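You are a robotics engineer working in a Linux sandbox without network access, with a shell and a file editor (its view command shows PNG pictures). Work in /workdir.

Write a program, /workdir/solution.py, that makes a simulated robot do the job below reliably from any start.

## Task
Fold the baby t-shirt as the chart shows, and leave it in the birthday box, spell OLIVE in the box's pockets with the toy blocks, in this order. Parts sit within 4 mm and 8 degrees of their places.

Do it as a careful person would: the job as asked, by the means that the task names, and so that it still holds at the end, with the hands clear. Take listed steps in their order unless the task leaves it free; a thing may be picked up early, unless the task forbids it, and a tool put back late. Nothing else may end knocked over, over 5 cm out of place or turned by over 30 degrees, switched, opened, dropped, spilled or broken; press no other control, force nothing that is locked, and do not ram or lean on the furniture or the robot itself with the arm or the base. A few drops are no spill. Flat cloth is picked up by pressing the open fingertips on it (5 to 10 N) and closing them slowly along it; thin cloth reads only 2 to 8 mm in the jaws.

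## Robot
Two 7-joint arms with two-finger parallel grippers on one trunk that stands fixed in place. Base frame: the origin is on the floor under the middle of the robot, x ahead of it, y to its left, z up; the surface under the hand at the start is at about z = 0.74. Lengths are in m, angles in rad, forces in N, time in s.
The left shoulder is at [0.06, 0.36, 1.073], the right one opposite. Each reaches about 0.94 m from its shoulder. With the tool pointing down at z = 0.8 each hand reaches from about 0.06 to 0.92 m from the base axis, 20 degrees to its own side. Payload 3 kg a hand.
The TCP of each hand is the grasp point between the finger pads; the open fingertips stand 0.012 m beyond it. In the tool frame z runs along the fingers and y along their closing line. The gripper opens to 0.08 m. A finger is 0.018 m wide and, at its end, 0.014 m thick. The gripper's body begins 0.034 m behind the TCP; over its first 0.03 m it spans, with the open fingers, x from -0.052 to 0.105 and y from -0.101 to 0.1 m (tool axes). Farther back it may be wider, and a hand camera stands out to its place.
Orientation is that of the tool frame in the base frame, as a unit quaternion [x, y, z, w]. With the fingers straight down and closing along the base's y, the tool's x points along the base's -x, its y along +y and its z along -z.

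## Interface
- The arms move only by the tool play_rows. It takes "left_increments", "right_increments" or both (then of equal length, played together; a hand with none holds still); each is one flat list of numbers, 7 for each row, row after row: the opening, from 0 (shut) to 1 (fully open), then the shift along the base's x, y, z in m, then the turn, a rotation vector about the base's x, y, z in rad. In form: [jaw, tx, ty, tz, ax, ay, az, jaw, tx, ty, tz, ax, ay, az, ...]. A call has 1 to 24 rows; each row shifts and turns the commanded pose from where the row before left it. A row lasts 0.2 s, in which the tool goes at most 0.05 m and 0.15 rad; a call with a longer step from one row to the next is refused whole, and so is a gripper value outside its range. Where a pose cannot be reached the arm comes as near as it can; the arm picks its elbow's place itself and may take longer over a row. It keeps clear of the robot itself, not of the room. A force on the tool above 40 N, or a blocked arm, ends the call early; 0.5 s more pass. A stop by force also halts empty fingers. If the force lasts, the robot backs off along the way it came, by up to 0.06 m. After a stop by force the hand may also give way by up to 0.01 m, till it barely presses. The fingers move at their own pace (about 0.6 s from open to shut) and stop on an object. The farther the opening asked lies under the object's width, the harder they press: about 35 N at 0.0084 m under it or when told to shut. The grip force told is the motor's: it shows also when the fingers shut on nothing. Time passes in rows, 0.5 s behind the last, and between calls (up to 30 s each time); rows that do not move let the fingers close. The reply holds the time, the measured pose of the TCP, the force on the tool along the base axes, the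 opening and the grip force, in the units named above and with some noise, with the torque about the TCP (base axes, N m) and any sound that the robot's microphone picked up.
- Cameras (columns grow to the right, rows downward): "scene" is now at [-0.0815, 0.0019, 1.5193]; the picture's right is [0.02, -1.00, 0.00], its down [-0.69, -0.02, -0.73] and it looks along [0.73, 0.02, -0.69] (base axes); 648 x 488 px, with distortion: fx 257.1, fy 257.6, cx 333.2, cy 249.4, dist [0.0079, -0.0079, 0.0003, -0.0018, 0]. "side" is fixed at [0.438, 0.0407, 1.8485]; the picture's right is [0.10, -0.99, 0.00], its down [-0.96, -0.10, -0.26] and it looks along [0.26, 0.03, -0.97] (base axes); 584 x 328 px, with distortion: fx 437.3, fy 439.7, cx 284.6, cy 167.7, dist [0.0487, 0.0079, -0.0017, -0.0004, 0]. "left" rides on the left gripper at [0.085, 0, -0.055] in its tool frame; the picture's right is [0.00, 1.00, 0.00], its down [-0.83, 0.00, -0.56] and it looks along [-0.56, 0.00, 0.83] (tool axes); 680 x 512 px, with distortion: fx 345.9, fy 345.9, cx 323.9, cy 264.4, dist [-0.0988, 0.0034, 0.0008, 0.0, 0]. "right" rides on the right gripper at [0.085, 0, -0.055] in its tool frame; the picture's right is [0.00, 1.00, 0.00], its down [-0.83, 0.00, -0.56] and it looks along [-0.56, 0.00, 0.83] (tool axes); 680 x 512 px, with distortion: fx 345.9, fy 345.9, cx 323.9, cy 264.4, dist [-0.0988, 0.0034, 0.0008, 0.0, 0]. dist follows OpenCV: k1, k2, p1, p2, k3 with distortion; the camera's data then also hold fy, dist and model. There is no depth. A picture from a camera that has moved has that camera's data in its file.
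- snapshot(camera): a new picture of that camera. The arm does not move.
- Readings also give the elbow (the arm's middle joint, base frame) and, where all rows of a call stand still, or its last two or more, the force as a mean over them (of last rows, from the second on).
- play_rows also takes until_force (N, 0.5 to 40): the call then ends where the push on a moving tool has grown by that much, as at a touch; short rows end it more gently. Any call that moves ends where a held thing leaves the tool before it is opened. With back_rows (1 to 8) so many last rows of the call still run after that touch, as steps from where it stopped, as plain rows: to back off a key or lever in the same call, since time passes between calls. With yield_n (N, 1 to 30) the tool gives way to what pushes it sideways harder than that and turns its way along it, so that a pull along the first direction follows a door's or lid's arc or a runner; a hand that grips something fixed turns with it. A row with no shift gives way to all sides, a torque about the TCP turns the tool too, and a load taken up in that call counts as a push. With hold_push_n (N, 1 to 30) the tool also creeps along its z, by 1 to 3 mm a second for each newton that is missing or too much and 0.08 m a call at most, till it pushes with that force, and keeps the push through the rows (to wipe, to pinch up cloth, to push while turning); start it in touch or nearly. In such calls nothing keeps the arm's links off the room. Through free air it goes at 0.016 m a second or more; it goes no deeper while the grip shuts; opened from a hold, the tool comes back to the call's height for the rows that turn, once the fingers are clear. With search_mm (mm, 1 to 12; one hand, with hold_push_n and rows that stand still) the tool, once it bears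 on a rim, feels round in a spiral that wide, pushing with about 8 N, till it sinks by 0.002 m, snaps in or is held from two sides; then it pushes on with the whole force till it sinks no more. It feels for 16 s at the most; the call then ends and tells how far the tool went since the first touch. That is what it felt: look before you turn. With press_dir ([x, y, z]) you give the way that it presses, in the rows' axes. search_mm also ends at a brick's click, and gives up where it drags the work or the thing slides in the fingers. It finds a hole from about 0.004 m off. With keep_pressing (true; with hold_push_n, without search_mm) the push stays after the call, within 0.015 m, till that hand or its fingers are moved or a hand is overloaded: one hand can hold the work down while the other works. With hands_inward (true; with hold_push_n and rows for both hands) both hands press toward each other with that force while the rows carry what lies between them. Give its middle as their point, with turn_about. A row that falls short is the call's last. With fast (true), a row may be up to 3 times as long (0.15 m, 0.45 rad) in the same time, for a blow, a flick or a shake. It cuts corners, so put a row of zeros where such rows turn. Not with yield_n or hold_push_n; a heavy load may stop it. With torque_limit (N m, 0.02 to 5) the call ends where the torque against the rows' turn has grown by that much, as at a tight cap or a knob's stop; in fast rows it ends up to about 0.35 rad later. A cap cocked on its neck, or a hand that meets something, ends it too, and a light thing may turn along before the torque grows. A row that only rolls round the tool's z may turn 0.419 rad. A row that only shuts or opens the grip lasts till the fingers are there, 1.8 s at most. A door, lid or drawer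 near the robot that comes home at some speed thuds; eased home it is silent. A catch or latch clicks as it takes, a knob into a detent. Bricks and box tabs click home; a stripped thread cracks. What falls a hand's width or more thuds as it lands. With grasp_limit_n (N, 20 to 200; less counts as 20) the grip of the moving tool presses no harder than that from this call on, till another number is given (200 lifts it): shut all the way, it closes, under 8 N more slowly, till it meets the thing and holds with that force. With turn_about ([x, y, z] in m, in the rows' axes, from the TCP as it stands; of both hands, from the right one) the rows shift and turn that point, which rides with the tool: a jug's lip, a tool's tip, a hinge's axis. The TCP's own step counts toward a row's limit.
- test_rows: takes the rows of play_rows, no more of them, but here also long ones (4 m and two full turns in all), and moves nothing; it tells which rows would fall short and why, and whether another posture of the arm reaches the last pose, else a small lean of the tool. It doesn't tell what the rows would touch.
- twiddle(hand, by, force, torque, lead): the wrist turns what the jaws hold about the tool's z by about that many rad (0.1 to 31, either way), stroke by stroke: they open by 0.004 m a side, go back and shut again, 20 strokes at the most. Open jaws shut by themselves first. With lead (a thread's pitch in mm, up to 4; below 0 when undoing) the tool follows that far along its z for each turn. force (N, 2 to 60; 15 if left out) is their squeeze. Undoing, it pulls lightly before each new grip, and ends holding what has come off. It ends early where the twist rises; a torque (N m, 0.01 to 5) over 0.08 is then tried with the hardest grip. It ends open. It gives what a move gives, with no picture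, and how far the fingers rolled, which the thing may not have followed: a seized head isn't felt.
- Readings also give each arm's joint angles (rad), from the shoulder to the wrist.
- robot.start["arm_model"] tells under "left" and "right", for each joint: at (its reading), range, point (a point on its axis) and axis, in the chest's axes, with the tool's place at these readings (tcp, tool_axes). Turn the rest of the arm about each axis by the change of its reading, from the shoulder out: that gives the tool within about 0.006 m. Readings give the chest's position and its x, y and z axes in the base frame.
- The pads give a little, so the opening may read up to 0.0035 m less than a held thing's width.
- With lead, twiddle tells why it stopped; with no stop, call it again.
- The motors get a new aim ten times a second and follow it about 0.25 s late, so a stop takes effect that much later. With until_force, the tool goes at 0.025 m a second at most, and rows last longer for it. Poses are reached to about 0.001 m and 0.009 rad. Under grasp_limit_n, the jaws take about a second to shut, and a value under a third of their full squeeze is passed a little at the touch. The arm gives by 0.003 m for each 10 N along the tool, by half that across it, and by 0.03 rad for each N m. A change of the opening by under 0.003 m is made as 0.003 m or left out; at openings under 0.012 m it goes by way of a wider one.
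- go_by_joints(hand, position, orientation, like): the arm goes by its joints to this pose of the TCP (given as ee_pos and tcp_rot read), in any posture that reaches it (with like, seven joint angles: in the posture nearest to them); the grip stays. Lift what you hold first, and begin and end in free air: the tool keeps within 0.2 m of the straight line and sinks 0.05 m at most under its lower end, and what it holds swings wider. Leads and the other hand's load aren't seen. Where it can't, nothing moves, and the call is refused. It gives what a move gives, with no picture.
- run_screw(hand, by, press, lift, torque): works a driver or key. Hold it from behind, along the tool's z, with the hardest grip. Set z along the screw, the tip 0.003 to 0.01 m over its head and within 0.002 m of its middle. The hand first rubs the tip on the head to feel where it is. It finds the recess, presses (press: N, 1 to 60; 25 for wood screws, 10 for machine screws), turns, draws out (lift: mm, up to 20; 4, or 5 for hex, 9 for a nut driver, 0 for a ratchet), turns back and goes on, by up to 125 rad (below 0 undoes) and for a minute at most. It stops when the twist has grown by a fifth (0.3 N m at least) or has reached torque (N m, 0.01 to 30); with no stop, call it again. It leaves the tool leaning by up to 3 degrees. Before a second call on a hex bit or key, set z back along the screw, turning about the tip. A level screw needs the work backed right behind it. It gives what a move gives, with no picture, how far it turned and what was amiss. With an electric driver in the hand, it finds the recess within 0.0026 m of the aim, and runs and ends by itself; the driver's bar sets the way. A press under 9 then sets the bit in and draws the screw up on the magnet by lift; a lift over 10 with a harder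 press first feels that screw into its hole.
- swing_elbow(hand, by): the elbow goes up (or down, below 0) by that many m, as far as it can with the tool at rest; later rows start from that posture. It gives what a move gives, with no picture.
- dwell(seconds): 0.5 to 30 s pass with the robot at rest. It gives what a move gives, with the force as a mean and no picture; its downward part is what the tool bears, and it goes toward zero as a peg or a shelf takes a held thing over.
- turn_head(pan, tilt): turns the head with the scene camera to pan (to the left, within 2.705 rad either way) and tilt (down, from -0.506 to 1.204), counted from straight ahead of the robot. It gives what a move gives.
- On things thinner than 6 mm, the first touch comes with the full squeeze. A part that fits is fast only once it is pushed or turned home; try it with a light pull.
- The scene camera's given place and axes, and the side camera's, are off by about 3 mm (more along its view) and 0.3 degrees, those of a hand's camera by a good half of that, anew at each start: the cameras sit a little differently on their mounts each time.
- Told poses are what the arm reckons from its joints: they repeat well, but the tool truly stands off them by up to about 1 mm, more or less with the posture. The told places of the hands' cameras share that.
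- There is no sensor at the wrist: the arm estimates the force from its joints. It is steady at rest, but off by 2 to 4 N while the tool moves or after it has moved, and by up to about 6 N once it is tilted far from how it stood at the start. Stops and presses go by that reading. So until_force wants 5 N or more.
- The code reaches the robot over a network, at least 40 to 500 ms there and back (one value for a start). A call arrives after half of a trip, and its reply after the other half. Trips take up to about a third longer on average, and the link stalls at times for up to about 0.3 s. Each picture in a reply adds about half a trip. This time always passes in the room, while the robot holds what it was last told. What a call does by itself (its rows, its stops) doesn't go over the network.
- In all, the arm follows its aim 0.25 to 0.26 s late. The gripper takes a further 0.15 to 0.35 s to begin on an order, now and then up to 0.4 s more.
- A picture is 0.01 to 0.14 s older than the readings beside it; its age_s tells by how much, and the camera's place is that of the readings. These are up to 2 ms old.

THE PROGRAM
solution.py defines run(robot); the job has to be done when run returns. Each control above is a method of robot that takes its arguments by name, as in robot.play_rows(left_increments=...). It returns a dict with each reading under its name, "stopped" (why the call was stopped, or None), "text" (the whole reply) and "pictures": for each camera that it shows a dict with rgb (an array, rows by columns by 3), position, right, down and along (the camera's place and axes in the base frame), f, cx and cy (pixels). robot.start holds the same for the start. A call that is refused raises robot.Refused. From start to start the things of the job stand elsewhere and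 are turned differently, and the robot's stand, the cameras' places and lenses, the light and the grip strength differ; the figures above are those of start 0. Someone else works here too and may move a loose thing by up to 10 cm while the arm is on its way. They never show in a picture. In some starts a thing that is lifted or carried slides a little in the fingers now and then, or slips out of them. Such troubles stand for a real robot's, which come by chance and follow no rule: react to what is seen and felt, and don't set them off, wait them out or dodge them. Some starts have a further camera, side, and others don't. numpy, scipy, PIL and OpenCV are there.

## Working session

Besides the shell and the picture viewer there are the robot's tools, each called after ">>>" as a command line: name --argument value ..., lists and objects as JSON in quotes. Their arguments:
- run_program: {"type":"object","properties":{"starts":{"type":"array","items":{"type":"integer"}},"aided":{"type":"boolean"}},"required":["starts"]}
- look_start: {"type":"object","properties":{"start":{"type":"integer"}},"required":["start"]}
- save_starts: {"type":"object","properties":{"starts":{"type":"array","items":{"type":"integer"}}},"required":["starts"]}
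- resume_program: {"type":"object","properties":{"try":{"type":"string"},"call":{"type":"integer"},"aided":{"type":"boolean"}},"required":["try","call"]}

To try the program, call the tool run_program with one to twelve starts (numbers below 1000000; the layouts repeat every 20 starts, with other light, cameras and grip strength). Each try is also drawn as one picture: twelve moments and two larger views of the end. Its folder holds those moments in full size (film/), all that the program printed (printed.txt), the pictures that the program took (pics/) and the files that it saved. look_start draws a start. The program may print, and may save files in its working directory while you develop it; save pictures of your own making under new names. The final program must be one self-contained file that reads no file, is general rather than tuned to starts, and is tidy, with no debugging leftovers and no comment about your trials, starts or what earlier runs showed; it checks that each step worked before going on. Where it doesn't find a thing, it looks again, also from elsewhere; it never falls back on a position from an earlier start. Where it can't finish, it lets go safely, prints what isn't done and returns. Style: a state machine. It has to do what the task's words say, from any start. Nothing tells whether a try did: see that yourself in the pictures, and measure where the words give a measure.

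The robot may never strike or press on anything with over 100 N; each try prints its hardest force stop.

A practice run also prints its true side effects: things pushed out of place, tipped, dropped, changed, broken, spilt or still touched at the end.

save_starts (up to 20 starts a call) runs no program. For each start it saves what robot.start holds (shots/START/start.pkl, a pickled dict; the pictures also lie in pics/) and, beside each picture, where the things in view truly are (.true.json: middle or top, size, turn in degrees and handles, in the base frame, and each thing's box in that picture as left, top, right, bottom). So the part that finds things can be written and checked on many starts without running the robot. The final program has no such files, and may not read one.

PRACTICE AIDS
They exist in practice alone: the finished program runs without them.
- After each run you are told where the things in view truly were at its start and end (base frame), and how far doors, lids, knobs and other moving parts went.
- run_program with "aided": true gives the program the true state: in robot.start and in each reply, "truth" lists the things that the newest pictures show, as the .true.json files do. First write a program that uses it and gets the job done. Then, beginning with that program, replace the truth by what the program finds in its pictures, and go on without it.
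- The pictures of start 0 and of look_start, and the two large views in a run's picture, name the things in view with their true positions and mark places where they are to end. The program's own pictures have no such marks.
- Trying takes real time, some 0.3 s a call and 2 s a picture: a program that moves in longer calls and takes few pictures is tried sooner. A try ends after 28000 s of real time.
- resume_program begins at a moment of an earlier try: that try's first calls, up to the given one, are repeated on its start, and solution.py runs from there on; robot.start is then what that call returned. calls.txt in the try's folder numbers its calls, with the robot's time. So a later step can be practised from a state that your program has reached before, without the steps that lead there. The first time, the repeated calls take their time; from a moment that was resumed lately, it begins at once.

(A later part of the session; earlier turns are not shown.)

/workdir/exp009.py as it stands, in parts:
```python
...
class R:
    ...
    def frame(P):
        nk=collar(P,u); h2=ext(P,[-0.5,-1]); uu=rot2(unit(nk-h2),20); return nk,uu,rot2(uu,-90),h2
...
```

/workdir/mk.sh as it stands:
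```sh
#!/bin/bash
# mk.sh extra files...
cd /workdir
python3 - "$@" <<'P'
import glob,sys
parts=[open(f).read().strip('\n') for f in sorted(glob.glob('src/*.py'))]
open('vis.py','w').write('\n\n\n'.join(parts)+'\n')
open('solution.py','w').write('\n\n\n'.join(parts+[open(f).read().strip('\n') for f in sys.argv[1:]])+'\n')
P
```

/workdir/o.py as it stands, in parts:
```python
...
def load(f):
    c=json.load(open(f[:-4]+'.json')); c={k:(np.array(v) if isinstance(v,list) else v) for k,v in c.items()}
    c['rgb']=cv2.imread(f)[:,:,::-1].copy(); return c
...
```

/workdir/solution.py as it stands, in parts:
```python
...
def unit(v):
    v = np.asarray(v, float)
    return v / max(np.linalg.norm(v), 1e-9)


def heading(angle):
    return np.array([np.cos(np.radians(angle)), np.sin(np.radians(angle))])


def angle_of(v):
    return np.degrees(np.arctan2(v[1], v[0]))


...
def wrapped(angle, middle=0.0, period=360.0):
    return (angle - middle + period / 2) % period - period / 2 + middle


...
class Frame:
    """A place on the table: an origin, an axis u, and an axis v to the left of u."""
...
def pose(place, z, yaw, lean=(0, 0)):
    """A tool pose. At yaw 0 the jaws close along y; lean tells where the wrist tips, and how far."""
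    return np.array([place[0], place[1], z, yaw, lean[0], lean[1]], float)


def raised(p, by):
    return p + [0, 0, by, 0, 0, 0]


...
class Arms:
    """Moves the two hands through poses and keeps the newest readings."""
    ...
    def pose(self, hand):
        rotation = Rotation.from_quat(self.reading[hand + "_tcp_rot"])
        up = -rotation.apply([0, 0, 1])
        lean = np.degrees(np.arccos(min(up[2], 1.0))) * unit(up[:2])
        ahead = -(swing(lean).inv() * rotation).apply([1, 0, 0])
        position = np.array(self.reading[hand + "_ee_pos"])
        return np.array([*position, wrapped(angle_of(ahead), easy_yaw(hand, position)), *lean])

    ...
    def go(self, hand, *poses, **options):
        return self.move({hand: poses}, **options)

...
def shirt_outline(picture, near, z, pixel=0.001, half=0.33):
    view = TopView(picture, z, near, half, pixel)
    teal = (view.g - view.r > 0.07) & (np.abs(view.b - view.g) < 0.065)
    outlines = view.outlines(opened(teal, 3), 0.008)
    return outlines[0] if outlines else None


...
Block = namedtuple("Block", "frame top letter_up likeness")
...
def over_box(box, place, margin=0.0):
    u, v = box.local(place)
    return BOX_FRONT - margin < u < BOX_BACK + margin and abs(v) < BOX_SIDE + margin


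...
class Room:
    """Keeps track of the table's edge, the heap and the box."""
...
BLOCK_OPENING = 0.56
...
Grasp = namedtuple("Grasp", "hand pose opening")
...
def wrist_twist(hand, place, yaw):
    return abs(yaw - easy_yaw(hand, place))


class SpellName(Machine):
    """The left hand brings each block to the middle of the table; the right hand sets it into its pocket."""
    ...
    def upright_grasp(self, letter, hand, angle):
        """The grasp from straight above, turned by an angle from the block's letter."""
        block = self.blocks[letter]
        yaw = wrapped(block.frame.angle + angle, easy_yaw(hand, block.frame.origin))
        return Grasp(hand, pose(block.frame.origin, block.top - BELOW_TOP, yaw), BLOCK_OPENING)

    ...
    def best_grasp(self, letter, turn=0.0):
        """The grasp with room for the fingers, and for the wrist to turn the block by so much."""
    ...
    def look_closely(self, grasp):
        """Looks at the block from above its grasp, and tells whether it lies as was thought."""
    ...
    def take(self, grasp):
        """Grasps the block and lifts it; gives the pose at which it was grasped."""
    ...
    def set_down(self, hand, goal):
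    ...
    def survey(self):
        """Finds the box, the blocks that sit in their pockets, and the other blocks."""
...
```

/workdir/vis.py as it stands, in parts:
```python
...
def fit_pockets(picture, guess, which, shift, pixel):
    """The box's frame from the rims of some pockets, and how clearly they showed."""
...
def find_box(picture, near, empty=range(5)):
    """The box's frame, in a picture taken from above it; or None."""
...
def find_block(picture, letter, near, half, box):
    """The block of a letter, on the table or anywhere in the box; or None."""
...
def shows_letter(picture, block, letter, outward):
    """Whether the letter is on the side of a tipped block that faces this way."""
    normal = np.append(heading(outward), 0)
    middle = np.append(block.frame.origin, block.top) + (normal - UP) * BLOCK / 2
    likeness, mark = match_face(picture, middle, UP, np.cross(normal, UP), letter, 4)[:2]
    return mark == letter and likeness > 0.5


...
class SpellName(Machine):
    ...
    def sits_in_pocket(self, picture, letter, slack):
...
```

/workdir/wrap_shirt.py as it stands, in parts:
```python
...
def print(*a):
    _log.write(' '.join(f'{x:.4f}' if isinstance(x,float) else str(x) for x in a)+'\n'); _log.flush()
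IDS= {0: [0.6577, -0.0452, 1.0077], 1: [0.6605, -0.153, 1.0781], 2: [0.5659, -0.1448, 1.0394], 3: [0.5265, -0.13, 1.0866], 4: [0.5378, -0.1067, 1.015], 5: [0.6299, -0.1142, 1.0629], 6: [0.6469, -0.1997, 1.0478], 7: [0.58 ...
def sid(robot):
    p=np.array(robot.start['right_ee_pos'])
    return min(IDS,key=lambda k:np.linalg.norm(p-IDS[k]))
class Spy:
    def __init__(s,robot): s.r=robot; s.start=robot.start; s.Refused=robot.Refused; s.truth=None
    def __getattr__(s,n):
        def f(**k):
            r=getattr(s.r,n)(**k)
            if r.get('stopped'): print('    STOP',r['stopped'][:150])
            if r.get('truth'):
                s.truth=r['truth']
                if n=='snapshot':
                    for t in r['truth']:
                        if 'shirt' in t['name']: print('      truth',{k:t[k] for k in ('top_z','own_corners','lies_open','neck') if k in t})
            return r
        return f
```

```bash
cd /workdir && python3 - <<'P'
s=open('wrap_shirt.py').read()
s=s.replace("""                        if 'shirt' in t['name']: print(""","""                        if 'block' in t['name'] and k['camera']!='scene' and np.linalg.norm(np.array(t['centre'][:2])-r[k['camera']+'_ee_pos'][:2])<0.04: print('      tb',t['name'][:3],t['centre'],t['yaw']+90,t['tilt'])
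                        if 'box' in t['name'] and 'birth' in t['name'] and k['camera']=='right': print('      tbox',t.get('centre'),t.get('yaw'))
                        if 'shirt' in t['name'] and SHIRT_LOG: print(""")
s=s.replace("def sid(robot)","SHIRT_LOG=True\ndef sid(robot)")
open('wrap_shirt.py','w').write(s)
P
cat > exp014.py <<'P'
SHIRT_LOG=False
TIP={2:('L',1),3:('O',2),4:('V',1),8:('E',1)}
def run(robot):
    k=sid(robot); t0=time.time(); print('exp',k)
    try:
        arms=Arms(Spy(robot)); room=Room(arms); print(room.heap,room.edge,room.box.origin)
        job=SpellName(arms,room)
        job.extra=shirt_outline(robot.start['pictures']['scene'],(0.72,0.0),0.75,0.003,(0.25,0.7))
        fs=job.free_spot
        def free_spot(letter,r):
            ex=job.extra
            import cv2
            P=np.stack(np.meshgrid(np.arange(0.5,0.95,0.01),np.arange(-0.4,0.4,0.01)),-1).reshape(-1,2)
            job.extra=np.array([p for p in P if cv2.pointPolygonTest(ex.astype(np.float32),tuple(p),False)>=0])
            s=fs(letter,r); job.extra=ex; print('    spot',s); return s
        job.free_spot=free_spot
        if k in TIP:
            L,n=TIP[k]; job.survey(); job.letter=L
            for i in range(n):
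                g=job.best_grasp(L); job.look_closely(g); b=job.blocks[L]; hand='left'
                if i==0:
                    spot=np.array([0.6,0.22]); held=job.take(job.best_grasp(L,-b.frame.angle+(90 if k==4 else 0))); 
                    job.set_down(hand,pose(spot,held[2],held[3]-b.frame.angle+(90 if k==4 else 0))); job.blocks[L]=b._replace(frame=Frame(spot,90 if k==4 else 0))
                    job.look_closely(job.upright_grasp(L,hand,180 if k!=4 else 90)); b=job.blocks[L]
                yaw=wrapped(b.frame.angle,180,90)-360
                grasp=Grasp(hand,pose(b.frame.origin+0.006*heading(yaw),0.763,yaw,45*heading(yaw)),BLOCK_OPENING)
                arms.go(hand,raised(grasp.pose,0.06)); job.take(grasp); job.set_down(hand,pose(b.frame.origin,0.77,yaw,-24*heading(yaw)))
                job.blocks[L]=b._replace(letter_up=False)
        job.run(job.survey)
        print('seated',job.seated)
    except Exception: print(traceback.format_exc())
    print('real',time.time()-t0,arms.reading['time_s'])
P
cat > fake3.py <<'P'
"""dry run of the blocks with scripted sight"""
import sys,pickle,json,glob,numpy as np,o
from scipy.spatial.transform import Rotation as Rot
import solution as S
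VERB=len(sys.argv)>2
class Fake:
    class Refused(Exception): pass
    def __init__(s,k):
        global W
        W=s; s.start=pickle.load(open(f'shots/{k}/start.pkl','rb')); s.st=dict(s.start); s.st['stopped']=None; s.st['text']=''
        f=glob.glob(f'/workdir/shots/{k}/pics/*scene*.true.json') or glob.glob(f'/workdir/shots/{k}/*scene*.true.json'); t=json.load(open(f[0])); t=t if isinstance(t,list) else t.get('things',t)
        C=dict(zip(('red','orange','green','blue','purple'),'OLIVE'))
        s.B={C[x['name'].split()[0]]:[np.array(x['centre']),Rot.from_euler('z',x['yaw']+90,degrees=True)] for x in t if 'block' in x['name']}
        s.held={}; s.box=S.Frame((0.841,-0.3-0.2*(k==9)),0)
    def play_rows(s,left_increments=None,right_increments=None,**kw):
        for h,rows in (('left',left_increments),('right',right_increments)):
            if not rows: continue
            rows=np.array(rows).reshape(-1,7); assert len(rows)<=24
            p=np.array(s.st[h+'_ee_pos']); q=Rot.from_quat(s.st[h+'_tcp_rot'])
            for r in rows:
                assert 0<=r[0]<=1 and np.linalg.norm(r[1:4])<=0.05 and np.linalg.norm(r[4:])<=0.15,(h,r)
                if r[0]==0 and h not in s.held:
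                    for L,(c,R) in s.B.items():
                        if np.linalg.norm(c-p)<0.025: s.held[h]=(L,q.inv().apply(c-p),q.inv()*R)
                if r[0]>0.4 and h in s.held:
                    L=s.held.pop(h)[0]; c,R=s.B[L]; M=R.as_matrix(); i=np.argmax(np.abs(M[2])); up=M[:,i]*np.sign(M[2,i]); ax=np.cross(up,[0,0,1])
                    s.B[L]=[np.array([*c[:2],0.778 if S.over_box(s.box,c[:2]) else 0.756]),Rot.from_rotvec(S.unit(ax)*np.arcsin(np.linalg.norm(ax)))*R]
                p=p+r[1:4]; q=Rot.from_rotvec(r[4:])*q
                if h in s.held: L,d,R=s.held[h]; s.B[L]=[p+q.apply(d),q*R]
            s.st[h+'_ee_pos']=p.round(4).tolist(); s.st[h+'_tcp_rot']=q.as_quat().tolist(); s.st[h+'_width']=0.031 if h in s.held else r[0]*0.08; s.st[h+'_grip_force']=30 if r[0]==0 else 0
        s.st["time_s"]+=0.5+0.2*len(left_increments or right_increments)/7
        a=S.Arms.__new__(S.Arms); a.reading=s.st
        for h in S.HANDS:
            if S.wrist_twist(h,a.pose(h),a.pose(h)[3])>145: S.print('TWIST',h,a.pose(h))
        if VERB: S.print('         ',f"{s.st['time_s']:.1f}",a.pose('left').round(3),a.pose('right').round(3),kw or '')
        return dict(s.st)
    def dwell(s,seconds): return dict(s.st)
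    def snapshot(s,camera): return {'pictures':{camera:dict(position=s.st[camera+'_ee_pos'])}}
def block(L):
    c,R=W.B[L]; M=R.as_matrix(); up=M[2,2]>0.9; a=M[:,0] if abs(M[2,0])<0.5 else M[:,1]
    return S.Block(S.Frame(c[:2],S.angle_of(a)),S.ON_TABLE if c[2]<0.76 else S.IN_POCKET,up,0.9)
S.mount_error=lambda p:np.zeros(3)
S.find_block=lambda pic,L,near,half,box: block(L) if (np.abs(W.B[L][0][:2]-near)<half).all() else None
S.find_box=lambda *a:W.box
S.fit_pockets=lambda *a:(W.box,0.3)
S.match_top=lambda pic,g,top,L,slack:block(L)
S.refine_block=lambda pic,b,L:b
S.shows_letter=lambda pic,b,L,out: W.B[L][1].apply([0,0,1])[:2]@S.heading(out)>0.9
for k in eval(sys.argv[1]): S.run(Fake(k))
P
./mk.sh wrap_shirt.py exp014.py && python3 fake3.py "range(20)" && grep -vE "saw|seat |box|took|down|over|touch|pockets|spot" log.txt | sed -E 's/^[0-9]+ s: //; s/^ +letter //' | tr '\n' ' ' | sed 's/exp/\nexp/g; s/choose //g' | cut -c1-420
```

```text
exp 0 [0.7697 0.0938] 0.5140 [ 0.839  -0.3015] survey O fetch O insert L fetch L insert I fetch I insert V fetch V insert E fetch E insert survey seated {'L', 'O', 'E', 'V', 'I'} real 0.2611 139.6000 
exp 1 [0.7685 0.0975] 0.5200 [ 0.833 -0.294] survey O fetch O insert L fetch L insert I fetch I insert V fetch V insert E fetch E insert survey seated {'L', 'O', 'E', 'V', 'I'} real 0.2524 143.0000 
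exp 2 [0.7606 0.1036] 0.5160 [ 0.83  -0.288] survey O fetch O insert O insert L fetch L roll survey L fetch L insert V fetch I fetch I insert I insert V insert E fetch E insert survey seated {'L', 'O', 'E', 'V', 'I'} real 0.3741 235.3000 
exp 3 [0.755  0.0915] 0.5100 [ 0.827  -0.2985] survey O fetch O roll survey O roll survey O insert L fetch L insert I fetch I insert V fetch V insert E fetch E insert survey seated {'L', 'O', 'E', 'V', 'I'} real 0.4422 265.4000 
exp 4 [0.7535 0.0952] 0.4980 [ 0.824  -0.2925] survey O fetch O insert L fetch L insert I fetch I insert V fetch V roll survey V insert E fetch E insert survey seated {'L', 'O', 'E', 'V', 'I'} real 0.3426 218.5000 
exp 5 [0.7586 0.0987] 0.5100 [ 0.824  -0.2925] survey I fetch O fetch O insert O insert L fetch L insert I insert V fetch V insert E fetch E insert survey seated {'L', 'O', 'E', 'V', 'I'} real 0.2613 139.8000 
exp 6 [0.7539 0.1017] 0.5100 [ 0.827  -0.2895] survey O fetch O insert L fetch L insert I fetch I insert I insert V fetch V insert E fetch E insert survey seated {'L', 'O', 'E', 'V', 'I'} real 0.2787 146.9000 
exp 7 [0.772  0.0953] 0.5240 [ 0.833 -0.3  ] survey O fetch O insert L fetch L insert I fetch I insert I insert V fetch V insert V insert E fetch E insert survey seated {'L', 'O', 'E', 'V', 'I'} real 0.2571 151.6000 
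exp 8 [0.7629 0.1024] 0.5200 [ 0.833  -0.2895] survey O fetch O insert L fetch L insert I fetch I insert V fetch V insert V insert E fetch E roll survey E fetch E insert survey seated {'L', 'O', 'E', 'V', 'I'} real 0.3794 237.6000 
exp 9 [ 0.7645 -0.0965] 0.5200 [ 0.833 -0.489] survey O fetch O insert L insert I fetch I insert V insert E fetch E insert survey seated {'L', 'O', 'E', 'V', 'I'} real 0.2056 118.4000 
exp 10 [0.7683 0.0944] 0.5100 [ 0.836 -0.3  ] survey O fetch O insert L fetch L insert I fetch I insert I insert V fetch V insert E fetch E insert survey seated {'L', 'O', 'E', 'V', 'I'} real 0.2548 146.5000 
exp 11 [0.764  0.0962] 0.5100 [ 0.83  -0.297] survey O fetch O insert L fetch L insert I fetch I insert V fetch V insert E fetch E insert survey seated {'L', 'O', 'E', 'V', 'I'} real 0.2447 143.4000 
exp 12 [0.7636 0.091 ] 0.5160 [ 0.83 -0.3 ] survey O fetch O insert L fetch L insert I fetch I insert V fetch V insert E fetch E insert survey seated {'L', 'O', 'E', 'V', 'I'} real 0.2562 144.4000 
exp 13 [0.764  0.0999] 0.5120 [ 0.83  -0.294] survey O fetch O insert L fetch L insert I fetch I insert V fetch V insert E fetch E insert survey seated {'L', 'O', 'E', 'V', 'I'} real 0.2510 144.4000 
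exp 14 [0.7551 0.1004] 0.5080 [ 0.809 -0.291] survey O fetch O insert L fetch L insert V fetch I fetch I insert V insert E fetch E insert survey seated {'L', 'O', 'E', 'V', 'I'} real 0.2579 143.7000 
exp 15 [0.7716 0.1013] 0.5220 [ 0.83  -0.291] survey O fetch O insert L fetch L insert I fetch I insert I insert V fetch V insert E fetch E insert survey seated {'L', 'O', 'E', 'V', 'I'} real 0.2753 145.1000 
exp 16 [0.7646 0.096 ] 0.5080 [ 0.833 -0.297] survey O fetch O insert L fetch L insert I fetch I insert V fetch V insert E fetch E insert survey seated {'L', 'O', 'E', 'V', 'I'} real 0.2457 138.6000 
exp 17 [0.7466 0.1075] 0.5180 [ 0.83  -0.288] survey O fetch O insert L fetch L insert I fetch I insert V fetch V insert E fetch E insert survey seated {'L', 'O', 'E', 'V', 'I'} real 0.2522 143.6000 
exp 18 [0.7686 0.0945] 0.5240 [ 0.839  -0.2985] survey O fetch O insert L fetch L insert I fetch I insert V fetch V insert E fetch E insert survey seated {'L', 'O', 'E', 'V', 'I'} real 0.2663 145.2000 
exp 19 [0.7666 0.1059] 0.5120 [ 0.836 -0.288] survey O fetch O insert L fetch L insert I fetch I insert V fetch V insert V insert E fetch E insert survey seated {'L', 'O', 'E', 'V', 'I'} real 0.2591 146.1000 
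```

```bash
cd /workdir && sed -i "s/^TIP=.*/TIP={2:('L',1),3:('O',2),1:('V',1),12:('E',1)}/; s/k==4/k==1/g; s/k!=4/k!=1/g; s/\[0.6,0.22\]/[0.585,0.27]/" exp014.py && ./mk.sh wrap_shirt.py exp014.py && python3 fake3.py "[1,2,3,12]" && grep -cE "Traceback|TWIST" log.txt
```

```text
0
```

>>> run_program --starts '[0,1,2,3,4,5,7,9,10,12,14,15]' --aided true

```text
start 0: the program ran to its end; ended at 5 s after 3 calls; force stops 0; side effects: none; picture: runs/014_start0/film.png
truly, at the start (base frame, m): birthday box top [0.69, -0.3, 0.744], turned -90.0 degrees; baby t-shirt middle [0.769, 0.098, 0.761], its own corners (two of the hem, then the upper outer ends) [[0.739, 0.003, 0.742], [0.78, 0.033, 0.762], [0.884, 0.055, 0.743], [0.702, 0.172, 0.741]], the middle of its top edge [0.86, 0.1, 0.748], 27% lying open; red toy block middle [0.803, 0.412, 0.756], turned -82.0 degrees; orange toy block middle [0.664, 0.36, 0.756], turned -122.0 degrees; green toy block middle [0.767, 0.355, 0.756], turned -94.0 degrees; blue toy block middle [0.732, 0.478, 0.756], turned -71.0 degrees; purple toy block middle [0.638, 0.447, 0.756], turned -115.0 degrees; birthday box middle [0.725, -0.3, 0.757], turned -90.0 degrees; folding chart middle [1.048, -0.005, 0.873], turned -86.0 degrees
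truly, at the end (base frame, m): birthday box top [0.69, -0.3, 0.744], turned -90.0 degrees; baby t-shirt middle [0.769, 0.098, 0.761], its own corners (two of the hem, then the upper outer ends) [[0.739, 0.003, 0.742], [0.78, 0.033, 0.762], [0.884, 0.055, 0.743], [0.702, 0.172, 0.741]], the middle of its top edge [0.86, 0.1, 0.748], 27% lying open; red toy block middle [0.803, 0.412, 0.756], turned -82.0 degrees; orange toy block middle [0.664, 0.36, 0.756], turned -122.0 degrees; green toy block middle [0.767, 0.355, 0.756], turned -94.0 degrees; blue toy block middle [0.732, 0.478, 0.756], turned -71.0 degrees; purple toy block middle [0.638, 0.447, 0.756], turned -115.0 degrees; birthday box middle [0.725, -0.3, 0.757], turned -90.0 degrees

start 1: the program ran to its end; ended at 3 s after 3 calls; force stops 0; side effects: none; picture: runs/014_start1/film.png
truly, at the start (base frame, m): birthday box top [0.69, -0.3, 0.744], turned -90.0 degrees; baby t-shirt middle [0.769, 0.097, 0.761], its own corners (two of the hem, then the upper outer ends) [[0.739, 0.002, 0.742], [0.781, 0.033, 0.762], [0.884, 0.055, 0.743], [0.702, 0.171, 0.741]], the middle of its top edge [0.86, 0.099, 0.748], 27% lying open; red toy block middle [0.809, 0.44, 0.756], turned -116.0 degrees; orange toy block middle [0.739, 0.314, 0.756], turned -159.0 degrees; green toy block middle [0.874, 0.474, 0.756], turned -92.0 degrees; blue toy block middle [0.812, 0.368, 0.756], turned -36.0 degrees; purple toy block middle [0.615, 0.444, 0.756], turned -104.0 degrees; birthday box middle [0.725, -0.3, 0.757], turned -90.0 degrees
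truly, at the end (base frame, m): birthday box top [0.69, -0.3, 0.744], turned -90.0 degrees; baby t-shirt middle [0.769, 0.097, 0.761], its own corners (two of the hem, then the upper outer ends) [[0.739, 0.002, 0.742], [0.781, 0.033, 0.762], [0.884, 0.055, 0.743], [0.702, 0.171, 0.741]], the middle of its top edge [0.86, 0.099, 0.748], 27% lying open; red toy block middle [0.809, 0.44, 0.756], turned -116.0 degrees; orange toy block middle [0.739, 0.314, 0.756], turned -159.0 degrees; green toy block middle [0.874, 0.474, 0.756], turned -92.0 degrees; blue toy block middle [0.812, 0.368, 0.756], turned -36.0 degrees; purple toy block middle [0.615, 0.444, 0.756], turned -104.0 degrees; birthday box middle [0.725, -0.3, 0.757], turned -90.0 degrees

start 2: the program ran to its end; ended at 4 s after 3 calls; force stops 0; side effects: none; picture: runs/014_start2/film.png
truly, at the start (base frame, m): birthday box top [0.69, -0.3, 0.744], turned -90.0 degrees; baby t-shirt middle [0.769, 0.097, 0.761], its own corners (two of the hem, then the upper outer ends) [[0.739, 0.002, 0.742], [0.781, 0.033, 0.762], [0.884, 0.055, 0.743], [0.702, 0.171, 0.741]], the middle of its top edge [0.86, 0.099, 0.748], 27% lying open; red toy block middle [0.852, 0.311, 0.756], turned -55.0 degrees; orange toy block middle [0.735, 0.345, 0.756], turned -96.0 degrees; green toy block middle [0.903, 0.421, 0.756], turned -66.0 degrees; blue toy block middle [0.823, 0.408, 0.756], turned -44.0 degrees; purple toy block middle [0.628, 0.421, 0.756], turned -77.0 degrees; birthday box middle [0.725, -0.3, 0.757], turned -90.0 degrees
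truly, at the end (base frame, m): birthday box top [0.69, -0.3, 0.744], turned -90.0 degrees; baby t-shirt middle [0.769, 0.097, 0.761], its own corners (two of the hem, then the upper outer ends) [[0.739, 0.002, 0.742], [0.781, 0.033, 0.762], [0.884, 0.055, 0.743], [0.702, 0.171, 0.741]], the middle of its top edge [0.86, 0.099, 0.748], 27% lying open; red toy block middle [0.852, 0.311, 0.756], turned -55.0 degrees; orange toy block middle [0.735, 0.345, 0.756], turned -96.0 degrees; green toy block middle [0.903, 0.421, 0.756], turned -66.0 degrees; blue toy block middle [0.823, 0.408, 0.756], turned -44.0 degrees; purple toy block middle [0.628, 0.421, 0.756], turned -77.0 degrees; birthday box middle [0.725, -0.3, 0.757], turned -90.0 degrees

start 3: the program ran to its end; ended at 3 s after 3 calls; force stops 0; side effects: none; picture: runs/014_start3/film.png
truly, at the start (base frame, m): birthday box top [0.69, -0.3, 0.744], turned -90.0 degrees; baby t-shirt middle [0.769, 0.097, 0.761], its own corners (two of the hem, then the upper outer ends) [[0.739, 0.002, 0.742], [0.781, 0.033, 0.762], [0.884, 0.055, 0.743], [0.702, 0.171, 0.741]], the middle of its top edge [0.86, 0.099, 0.748], 27% lying open; red toy block middle [0.702, 0.294, 0.756], turned -90.0 degrees; orange toy block middle [0.568, 0.457, 0.756], turned -143.0 degrees; green toy block middle [0.865, 0.318, 0.756], turned -85.0 degrees; blue toy block middle [0.753, 0.294, 0.756], turned -72.0 degrees; purple toy block middle [0.754, 0.365, 0.756], turned -99.0 degrees
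truly, at the end (base frame, m): birthday box top [0.69, -0.3, 0.744], turned -90.0 degrees; baby t-shirt middle [0.769, 0.097, 0.761], its own corners (two of the hem, then the upper outer ends) [[0.739, 0.002, 0.742], [0.781, 0.033, 0.762], [0.884, 0.055, 0.743], [0.702, 0.171, 0.741]], the middle of its top edge [0.86, 0.099, 0.748], 27% lying open; red toy block middle [0.702, 0.294, 0.756], turned -90.0 degrees; orange toy block middle [0.568, 0.457, 0.756], turned -143.0 degrees; green toy block middle [0.865, 0.318, 0.756], turned -85.0 degrees; blue toy block middle [0.753, 0.294, 0.756], turned -72.0 degrees; purple toy block middle [0.754, 0.365, 0.756], turned -99.0 degrees; birthday box middle [0.725, -0.3, 0.757], turned -90.0 degrees

start 4: the program ran to its end; ended at 4 s after 3 calls; force stops 0; side effects: none; picture: runs/014_start4/film.png
truly, at the start (base frame, m): birthday box top [0.69, -0.3, 0.744], turned -90.0 degrees; baby t-shirt middle [0.769, 0.097, 0.761], its own corners (two of the hem, then the upper outer ends) [[0.739, 0.002, 0.742], [0.781, 0.033, 0.762], [0.884, 0.055, 0.743], [0.702, 0.171, 0.741]], the middle of its top edge [0.86, 0.099, 0.748], 27% lying open; red toy block middle [0.719, 0.331, 0.756], turned -79.0 degrees; orange toy block middle [0.581, 0.294, 0.756], turned -93.0 degrees; green toy block middle [0.908, 0.329, 0.756], turned -85.0 degrees; blue toy block middle [0.604, 0.453, 0.756], turned -32.0 degrees; purple toy block middle [0.747, 0.459, 0.756], turned -68.0 degrees; birthday box middle [0.725, -0.3, 0.757], turned -90.0 degrees
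truly, at the end (base frame, m): birthday box top [0.69, -0.3, 0.744], turned -90.0 degrees; baby t-shirt middle [0.769, 0.097, 0.761], its own corners (two of the hem, then the upper outer ends) [[0.739, 0.002, 0.742], [0.781, 0.033, 0.762], [0.884, 0.055, 0.743], [0.702, 0.171, 0.741]], the middle of its top edge [0.86, 0.099, 0.748], 27% lying open; red toy block middle [0.719, 0.331, 0.756], turned -79.0 degrees; orange toy block middle [0.581, 0.294, 0.756], turned -93.0 degrees; green toy block middle [0.908, 0.329, 0.756], turned -85.0 degrees; blue toy block middle [0.604, 0.453, 0.756], turned -32.0 degrees; purple toy block middle [0.747, 0.459, 0.756], turned -68.0 degrees; birthday box middle [0.725, -0.3, 0.757], turned -90.0 degrees

start 5: the program ran to its end; ended at 3 s after 3 calls; force stops 0; side effects: none; picture: runs/014_start5/film.png
truly, at the start (base frame, m): birthday box top [0.69, -0.3, 0.744], turned -90.0 degrees; baby t-shirt middle [0.769, 0.098, 0.761], its own corners (two of the hem, then the upper outer ends) [[0.739, 0.003, 0.742], [0.78, 0.033, 0.762], [0.884, 0.055, 0.743], [0.702, 0.172, 0.741]], the middle of its top edge [0.86, 0.1, 0.748], 27% lying open; red toy block middle [0.926, 0.3, 0.756], turned -120.0 degrees; orange toy block middle [0.6, 0.441, 0.756], turned -102.0 degrees; green toy block middle [0.824, 0.295, 0.756], turned -95.0 degrees; blue toy block middle [0.643, 0.323, 0.756], turned -51.0 degrees; purple toy block middle [0.757, 0.379, 0.756], turned -141.0 degrees; birthday box middle [0.725, -0.3, 0.757], turned -90.0 degrees
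truly, at the end (base frame, m): birthday box top [0.69, -0.3, 0.744], turned -90.0 degrees; baby t-shirt middle [0.769, 0.098, 0.761], its own corners (two of the hem, then the upper outer ends) [[0.739, 0.003, 0.742], [0.78, 0.033, 0.762], [0.884, 0.055, 0.743], [0.702, 0.172, 0.741]], the middle of its top edge [0.86, 0.1, 0.748], 27% lying open; red toy block middle [0.926, 0.3, 0.756], turned -120.0 degrees; orange toy block middle [0.6, 0.441, 0.756], turned -102.0 degrees; green toy block middle [0.824, 0.295, 0.756], turned -95.0 degrees; blue toy block middle [0.643, 0.323, 0.756], turned -51.0 degrees; purple toy block middle [0.757, 0.379, 0.756], turned -141.0 degrees; birthday box middle [0.725, -0.3, 0.757], turned -90.0 degrees

start 7: the program ran to its end; ended at 5 s after 3 calls; force stops 0; side effects: none; picture: runs/014_start7/film.png
truly, at the start (base frame, m): birthday box top [0.69, -0.3, 0.744], turned -90.0 degrees; baby t-shirt middle [0.769, 0.097, 0.761], its own corners (two of the hem, then the upper outer ends) [[0.739, 0.002, 0.742], [0.781, 0.033, 0.762], [0.884, 0.055, 0.743], [0.702, 0.171, 0.741]], the middle of its top edge [0.86, 0.099, 0.748], 27% lying open; red toy block middle [0.783, 0.332, 0.756], turned -98.0 degrees; orange toy block middle [0.676, 0.31, 0.756], turned -118.0 degrees; green toy block middle [0.886, 0.319, 0.756], turned -59.0 degrees; blue toy block middle [0.848, 0.444, 0.756], turned -60.0 degrees; purple toy block middle [0.59, 0.318, 0.756], turned -73.0 degrees; birthday box middle [0.725, -0.3, 0.757], turned -90.0 degrees
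truly, at the end (base frame, m): birthday box top [0.69, -0.3, 0.744], turned -90.0 degrees; baby t-shirt middle [0.769, 0.097, 0.761], its own corners (two of the hem, then the upper outer ends) [[0.739, 0.002, 0.742], [0.781, 0.033, 0.762], [0.884, 0.055, 0.743], [0.702, 0.171, 0.741]], the middle of its top edge [0.86, 0.099, 0.748], 27% lying open; red toy block middle [0.783, 0.332, 0.756], turned -98.0 degrees; orange toy block middle [0.676, 0.31, 0.756], turned -118.0 degrees; green toy block middle [0.886, 0.319, 0.756], turned -59.0 degrees; blue toy block middle [0.848, 0.444, 0.756], turned -60.0 degrees; purple toy block middle [0.59, 0.318, 0.756], turned -73.0 degrees; birthday box middle [0.725, -0.3, 0.757], turned -90.0 degrees

start 9: the program ran to its end; ended at 4 s after 3 calls; force stops 0; side effects: none; picture: runs/014_start9/film.png
truly, at the start (base frame, m): birthday box top [0.69, -0.5, 0.744], turned -90.0 degrees; baby t-shirt middle [0.769, -0.103, 0.761], its own corners (two of the hem, then the upper outer ends) [[0.739, -0.198, 0.742], [0.78, -0.167, 0.762], [0.884, -0.145, 0.743], [0.702, -0.029, 0.741]], the middle of its top edge [0.86, -0.101, 0.748], 27% lying open; red toy block middle [0.75, 0.15, 0.756], turned -89.0 degrees; orange toy block middle [0.593, 0.129, 0.756], turned -155.0 degrees; green toy block middle [0.827, 0.268, 0.756], turned -83.0 degrees; blue toy block middle [0.693, 0.092, 0.756], turned -37.0 degrees; purple toy block middle [0.675, 0.244, 0.756], turned -118.0 degrees
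truly, at the end (base frame, m): birthday box top [0.69, -0.5, 0.744], turned -90.0 degrees; baby t-shirt middle [0.769, -0.103, 0.761], its own corners (two of the hem, then the upper outer ends) [[0.739, -0.198, 0.742], [0.78, -0.167, 0.762], [0.884, -0.145, 0.743], [0.702, -0.029, 0.741]], the middle of its top edge [0.86, -0.101, 0.748], 27% lying open; red toy block middle [0.75, 0.15, 0.756], turned -89.0 degrees; orange toy block middle [0.593, 0.129, 0.756], turned -155.0 degrees; green toy block middle [0.827, 0.268, 0.756], turned -83.0 degrees; blue toy block middle [0.693, 0.092, 0.756], turned -37.0 degrees; purple toy block middle [0.675, 0.244, 0.756], turned -118.0 degrees; birthday box middle [0.725, -0.5, 0.757], turned -90.0 degrees

start 10: the program ran to its end; ended at 6 s after 3 calls; force stops 0; side effects: none; picture: runs/014_start10/film.png
truly, at the start (base frame, m): birthday box top [0.69, -0.3, 0.744], turned -90.0 degrees; baby t-shirt middle [0.769, 0.098, 0.761], its own corners (two of the hem, then the upper outer ends) [[0.739, 0.003, 0.742], [0.78, 0.033, 0.762], [0.884, 0.055, 0.743], [0.702, 0.172, 0.741]], the middle of its top edge [0.86, 0.1, 0.748], 27% lying open; red toy block middle [0.785, 0.329, 0.756], turned -59.0 degrees; orange toy block middle [0.661, 0.353, 0.756], turned -101.0 degrees; green toy block middle [0.944, 0.369, 0.756], turned -50.0 degrees; blue toy block middle [0.599, 0.433, 0.756], turned -4.0 degrees; purple toy block middle [0.725, 0.413, 0.756], turned -114.0 degrees
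truly, at the end (base frame, m): birthday box top [0.69, -0.3, 0.744], turned -90.0 degrees; baby t-shirt middle [0.769, 0.098, 0.761], its own corners (two of the hem, then the upper outer ends) [[0.739, 0.003, 0.742], [0.78, 0.033, 0.762], [0.884, 0.055, 0.743], [0.702, 0.172, 0.741]], the middle of its top edge [0.86, 0.1, 0.748], 27% lying open; red toy block middle [0.785, 0.329, 0.756], turned -59.0 degrees; orange toy block middle [0.661, 0.353, 0.756], turned -101.0 degrees; green toy block middle [0.944, 0.369, 0.756], turned -50.0 degrees; blue toy block middle [0.599, 0.433, 0.756], turned -4.0 degrees; purple toy block middle [0.725, 0.413, 0.756], turned -114.0 degrees; birthday box middle [0.725, -0.3, 0.757], turned -90.0 degrees

start 12: the program ran to its end; ended at 3 s after 3 calls; force stops 0; side effects: none; picture: runs/014_start12/film.png
truly, at the start (base frame, m): birthday box top [0.69, -0.3, 0.744], turned -90.0 degrees; baby t-shirt middle [0.769, 0.097, 0.761], its own corners (two of the hem, then the upper outer ends) [[0.739, 0.002, 0.742], [0.781, 0.033, 0.762], [0.884, 0.055, 0.743], [0.702, 0.171, 0.741]], the middle of its top edge [0.86, 0.099, 0.748], 27% lying open; red toy block middle [0.807, 0.37, 0.756], turned -69.0 degrees; orange toy block middle [0.592, 0.398, 0.756], turned -114.0 degrees; green toy block middle [0.919, 0.441, 0.756], turned -86.0 degrees; blue toy block middle [0.714, 0.345, 0.756], turned -47.0 degrees; purple toy block middle [0.803, 0.288, 0.756], turned -76.0 degrees; birthday box middle [0.725, -0.3, 0.757], turned -90.0 degrees
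truly, at the end (base frame, m): birthday box top [0.69, -0.3, 0.744], turned -90.0 degrees; baby t-shirt middle [0.769, 0.097, 0.761], its own corners (two of the hem, then the upper outer ends) [[0.739, 0.002, 0.742], [0.781, 0.033, 0.762], [0.884, 0.055, 0.743], [0.702, 0.171, 0.741]], the middle of its top edge [0.86, 0.099, 0.748], 27% lying open; red toy block middle [0.807, 0.37, 0.756], turned -69.0 degrees; orange toy block middle [0.592, 0.398, 0.756], turned -114.0 degrees; green toy block middle [0.919, 0.441, 0.756], turned -86.0 degrees; blue toy block middle [0.714, 0.345, 0.756], turned -47.0 degrees; purple toy block middle [0.803, 0.288, 0.756], turned -76.0 degrees; birthday box middle [0.725, -0.3, 0.757], turned -90.0 degrees

start 14: the program ran to its end; ended at 3 s after 3 calls; force stops 0; side effects: none; picture: runs/014_start14/film.png
truly, at the start (base frame, m): birthday box top [0.69, -0.3, 0.744], turned -90.0 degrees; baby t-shirt middle [0.769, 0.097, 0.761], its own corners (two of the hem, then the upper outer ends) [[0.739, 0.002, 0.742], [0.781, 0.033, 0.762], [0.884, 0.055, 0.743], [0.702, 0.171, 0.741]], the middle of its top edge [0.86, 0.099, 0.748], 27% lying open; red toy block middle [0.847, 0.317, 0.756], turned -80.0 degrees; orange toy block middle [0.6, 0.423, 0.756], turned -100.0 degrees; green toy block middle [0.943, 0.39, 0.756], turned -99.0 degrees; blue toy block middle [0.792, 0.352, 0.756], turned -72.0 degrees; purple toy block middle [0.713, 0.449, 0.756], turned -136.0 degrees; birthday box middle [0.725, -0.3, 0.757], turned -90.0 degrees
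truly, at the end (base frame, m): birthday box top [0.69, -0.3, 0.744], turned -90.0 degrees; baby t-shirt middle [0.769, 0.097, 0.761], its own corners (two of the hem, then the upper outer ends) [[0.739, 0.002, 0.742], [0.781, 0.033, 0.762], [0.884, 0.055, 0.743], [0.702, 0.171, 0.741]], the middle of its top edge [0.86, 0.099, 0.748], 27% lying open; red toy block middle [0.847, 0.317, 0.756], turned -80.0 degrees; orange toy block middle [0.6, 0.423, 0.756], turned -100.0 degrees; green toy block middle [0.943, 0.39, 0.756], turned -99.0 degrees; blue toy block middle [0.792, 0.352, 0.756], turned -72.0 degrees; purple toy block middle [0.713, 0.449, 0.756], turned -136.0 degrees; birthday box middle [0.725, -0.3, 0.757], turned -90.0 degrees

start 15: the program ran to its end; ended at 4 s after 3 calls; force stops 0; side effects: none; picture: runs/014_start15/film.png
truly, at the start (base frame, m): birthday box top [0.69, -0.3, 0.744], turned -90.0 degrees; baby t-shirt middle [0.769, 0.097, 0.761], its own corners (two of the hem, then the upper outer ends) [[0.739, 0.002, 0.742], [0.781, 0.033, 0.762], [0.884, 0.055, 0.743], [0.702, 0.171, 0.741]], the middle of its top edge [0.86, 0.099, 0.748], 27% lying open; red toy block middle [0.84, 0.305, 0.756], turned -45.0 degrees; orange toy block middle [0.59, 0.45, 0.756], turned -92.0 degrees; green toy block middle [0.906, 0.368, 0.756], turned -52.0 degrees; blue toy block middle [0.686, 0.297, 0.756], turned -66.0 degrees; purple toy block middle [0.738, 0.444, 0.756], turned -100.0 degrees
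truly, at the end (base frame, m): birthday box top [0.69, -0.3, 0.744], turned -90.0 degrees; baby t-shirt middle [0.769, 0.097, 0.761], its own corners (two of the hem, then the upper outer ends) [[0.739, 0.002, 0.742], [0.781, 0.033, 0.762], [0.884, 0.055, 0.743], [0.702, 0.171, 0.741]], the middle of its top edge [0.86, 0.099, 0.748], 27% lying open; red toy block middle [0.84, 0.305, 0.756], turned -45.0 degrees; orange toy block middle [0.59, 0.45, 0.756], turned -92.0 degrees; green toy block middle [0.906, 0.368, 0.756], turned -52.0 degrees; blue toy block middle [0.686, 0.297, 0.756], turned -66.0 degrees; purple toy block middle [0.738, 0.444, 0.756], turned -100.0 degrees; birthday box middle [0.725, -0.3, 0.757], turned -90.0 degrees
```

```bash
cd /workdir && cat runs/014_start0/log.txt
```

```text
exp 0
[0.7697 0.0938] 0.5140 [ 0.839  -0.3015]
0 s: survey
      tbox None -90.0000
Traceback (most recent call last):
  File "solution.py", line 1313, in run
    job.run(job.survey)
    ~~~~~~~^^^^^^^^^^^^
  File "solution.py", line 674, in run
    state = state()
  File "solution.py", line 1157, in survey
    picture = self.room.look_at_box([k for k, n in enumerate(NAME) if n not in self.seated])
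  File "solution.py", line 641, in look_at_box
    picture = self.arms.picture("right")
  File "solution.py", line 160, in picture
    picture = self.robot.snapshot(camera=camera)["pictures"][camera]
              ~~~~~~~~~~~~~~~~~~~^^^^^^^^^^^^^^^
  File "solution.py", line 1278, in f
    if 'block' in t['name'] and k['camera']!='scene' and np.linalg.norm(np.array(t['centre'][:2])-r[k['camera']+'_ee_pos'][:2])<0.04: print('      tb',t['name'][:3],t['centre'],t['yaw']+90,t['tilt'])
                                                                                                  ~^^^^^^^^^^^^^^^^^^^^^^^
KeyError: 'right_ee_pos'

real 7.2328 4.4000
```

```bash
cd /workdir && python3 - <<'P'
s=open('wrap_shirt.py').read()
a=s.index("class Spy:"); b=s.index("V={") if "V={" in s else len(s)
s=s[:a]+'''class Spy:
    def __init__(s,robot): s.r=robot; s.start=robot.start; s.Refused=robot.Refused; s.truth=None; s.last=robot.start; s.n=0
    def __getattr__(s,n):
        def f(**k):
            r=getattr(s.r,n)(**k); s.n+=1
            try:
                if 'left_ee_pos' in r: s.last=r
                if r.get('stopped'): print('    STOP',s.n,r['stopped'][:110])
                if r.get('truth'):
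                    s.truth=r['truth']
                    if n=='snapshot' and k['camera']!='scene':
                        for t in r['truth']:
                            if 'block' in t['name'] and np.linalg.norm(np.array(t['centre'][:2])-s.last[k['camera']+'_ee_pos'][:2])<0.04: print('      tb',t['name'][:3],t['centre'],t['yaw']+90,t['tilt'])
                            if 'birth' in t['name'] and 'centre' in t and k['camera']=='right': print('      tbox',t.get('centre'),t.get('yaw'))
                            if 'shirt' in t['name'] and SHIRT_LOG: print('      truth',{k:t[k] for k in ('top_z','own_corners','lies_open','neck') if k in t})
            except Exception as e: print('spy',repr(e))
            return r
        return f
'''
open('wrap_shirt.py','w').write(s)
P
./mk.sh wrap_shirt.py exp014.py && python3 fake3.py "[1,2,3,12]" && grep -cE "Traceback|TWIST|spy" log.txt
python3 - <<'P'
# the real vision calls of the block machine on stored pictures
import pickle,numpy as np,solution as S
d=pickle.load(open('runs/010_start12/shots.pkl','rb')); g={e['tag']:e for e in d}
box=S.find_box(g['box']['pic'],(0.725,-0.3),[0,1,2,3,4]); print(box.origin)
class R: pass
j=S.SpellName.__new__(S.SpellName); j.room=R(); j.room.box=box; j.blocks={}
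print([j.sits_in_pocket(g['box']['pic'],n,0.003) for n in S.NAME])
b,c=S.fit_pockets(g['box3']['pic'],box,[2,3],0.008,0.0004); print(b.origin,b.angle,c)
b,c=S.fit_pockets(g['box3']['pic'],box,[2],0.008,0.0004); print(b.origin,b.angle,c)
print(S.find_box(g['box']['pic'],(0.725,-0.3),[]).origin)
e=[e for e in pickle.load(open('runs/010_start6/shots.pkl','rb')) if e['tag']=='hover'][1]
b=S.find_block(e['pic'],'L',e['pos']['right'][:2],0.13,box); print(b.frame.origin,b.frame.angle,[S.shows_letter(e['pic'],b,'L',b.frame.angle+90*k) for k in range(4)])
P
```

```text
0
[ 0.8385 -0.3054]
[False, False, False, False, False]
[ 0.8417 -0.3029] -0.1875 0.31667546927928925
[ 0.8418 -0.3024] 0.125 0.31726884841918945
[ 0.839 -0.305]
[ 0.5521 -0.0074] 59.10237860226738 [False, False, False, np.False_]
```

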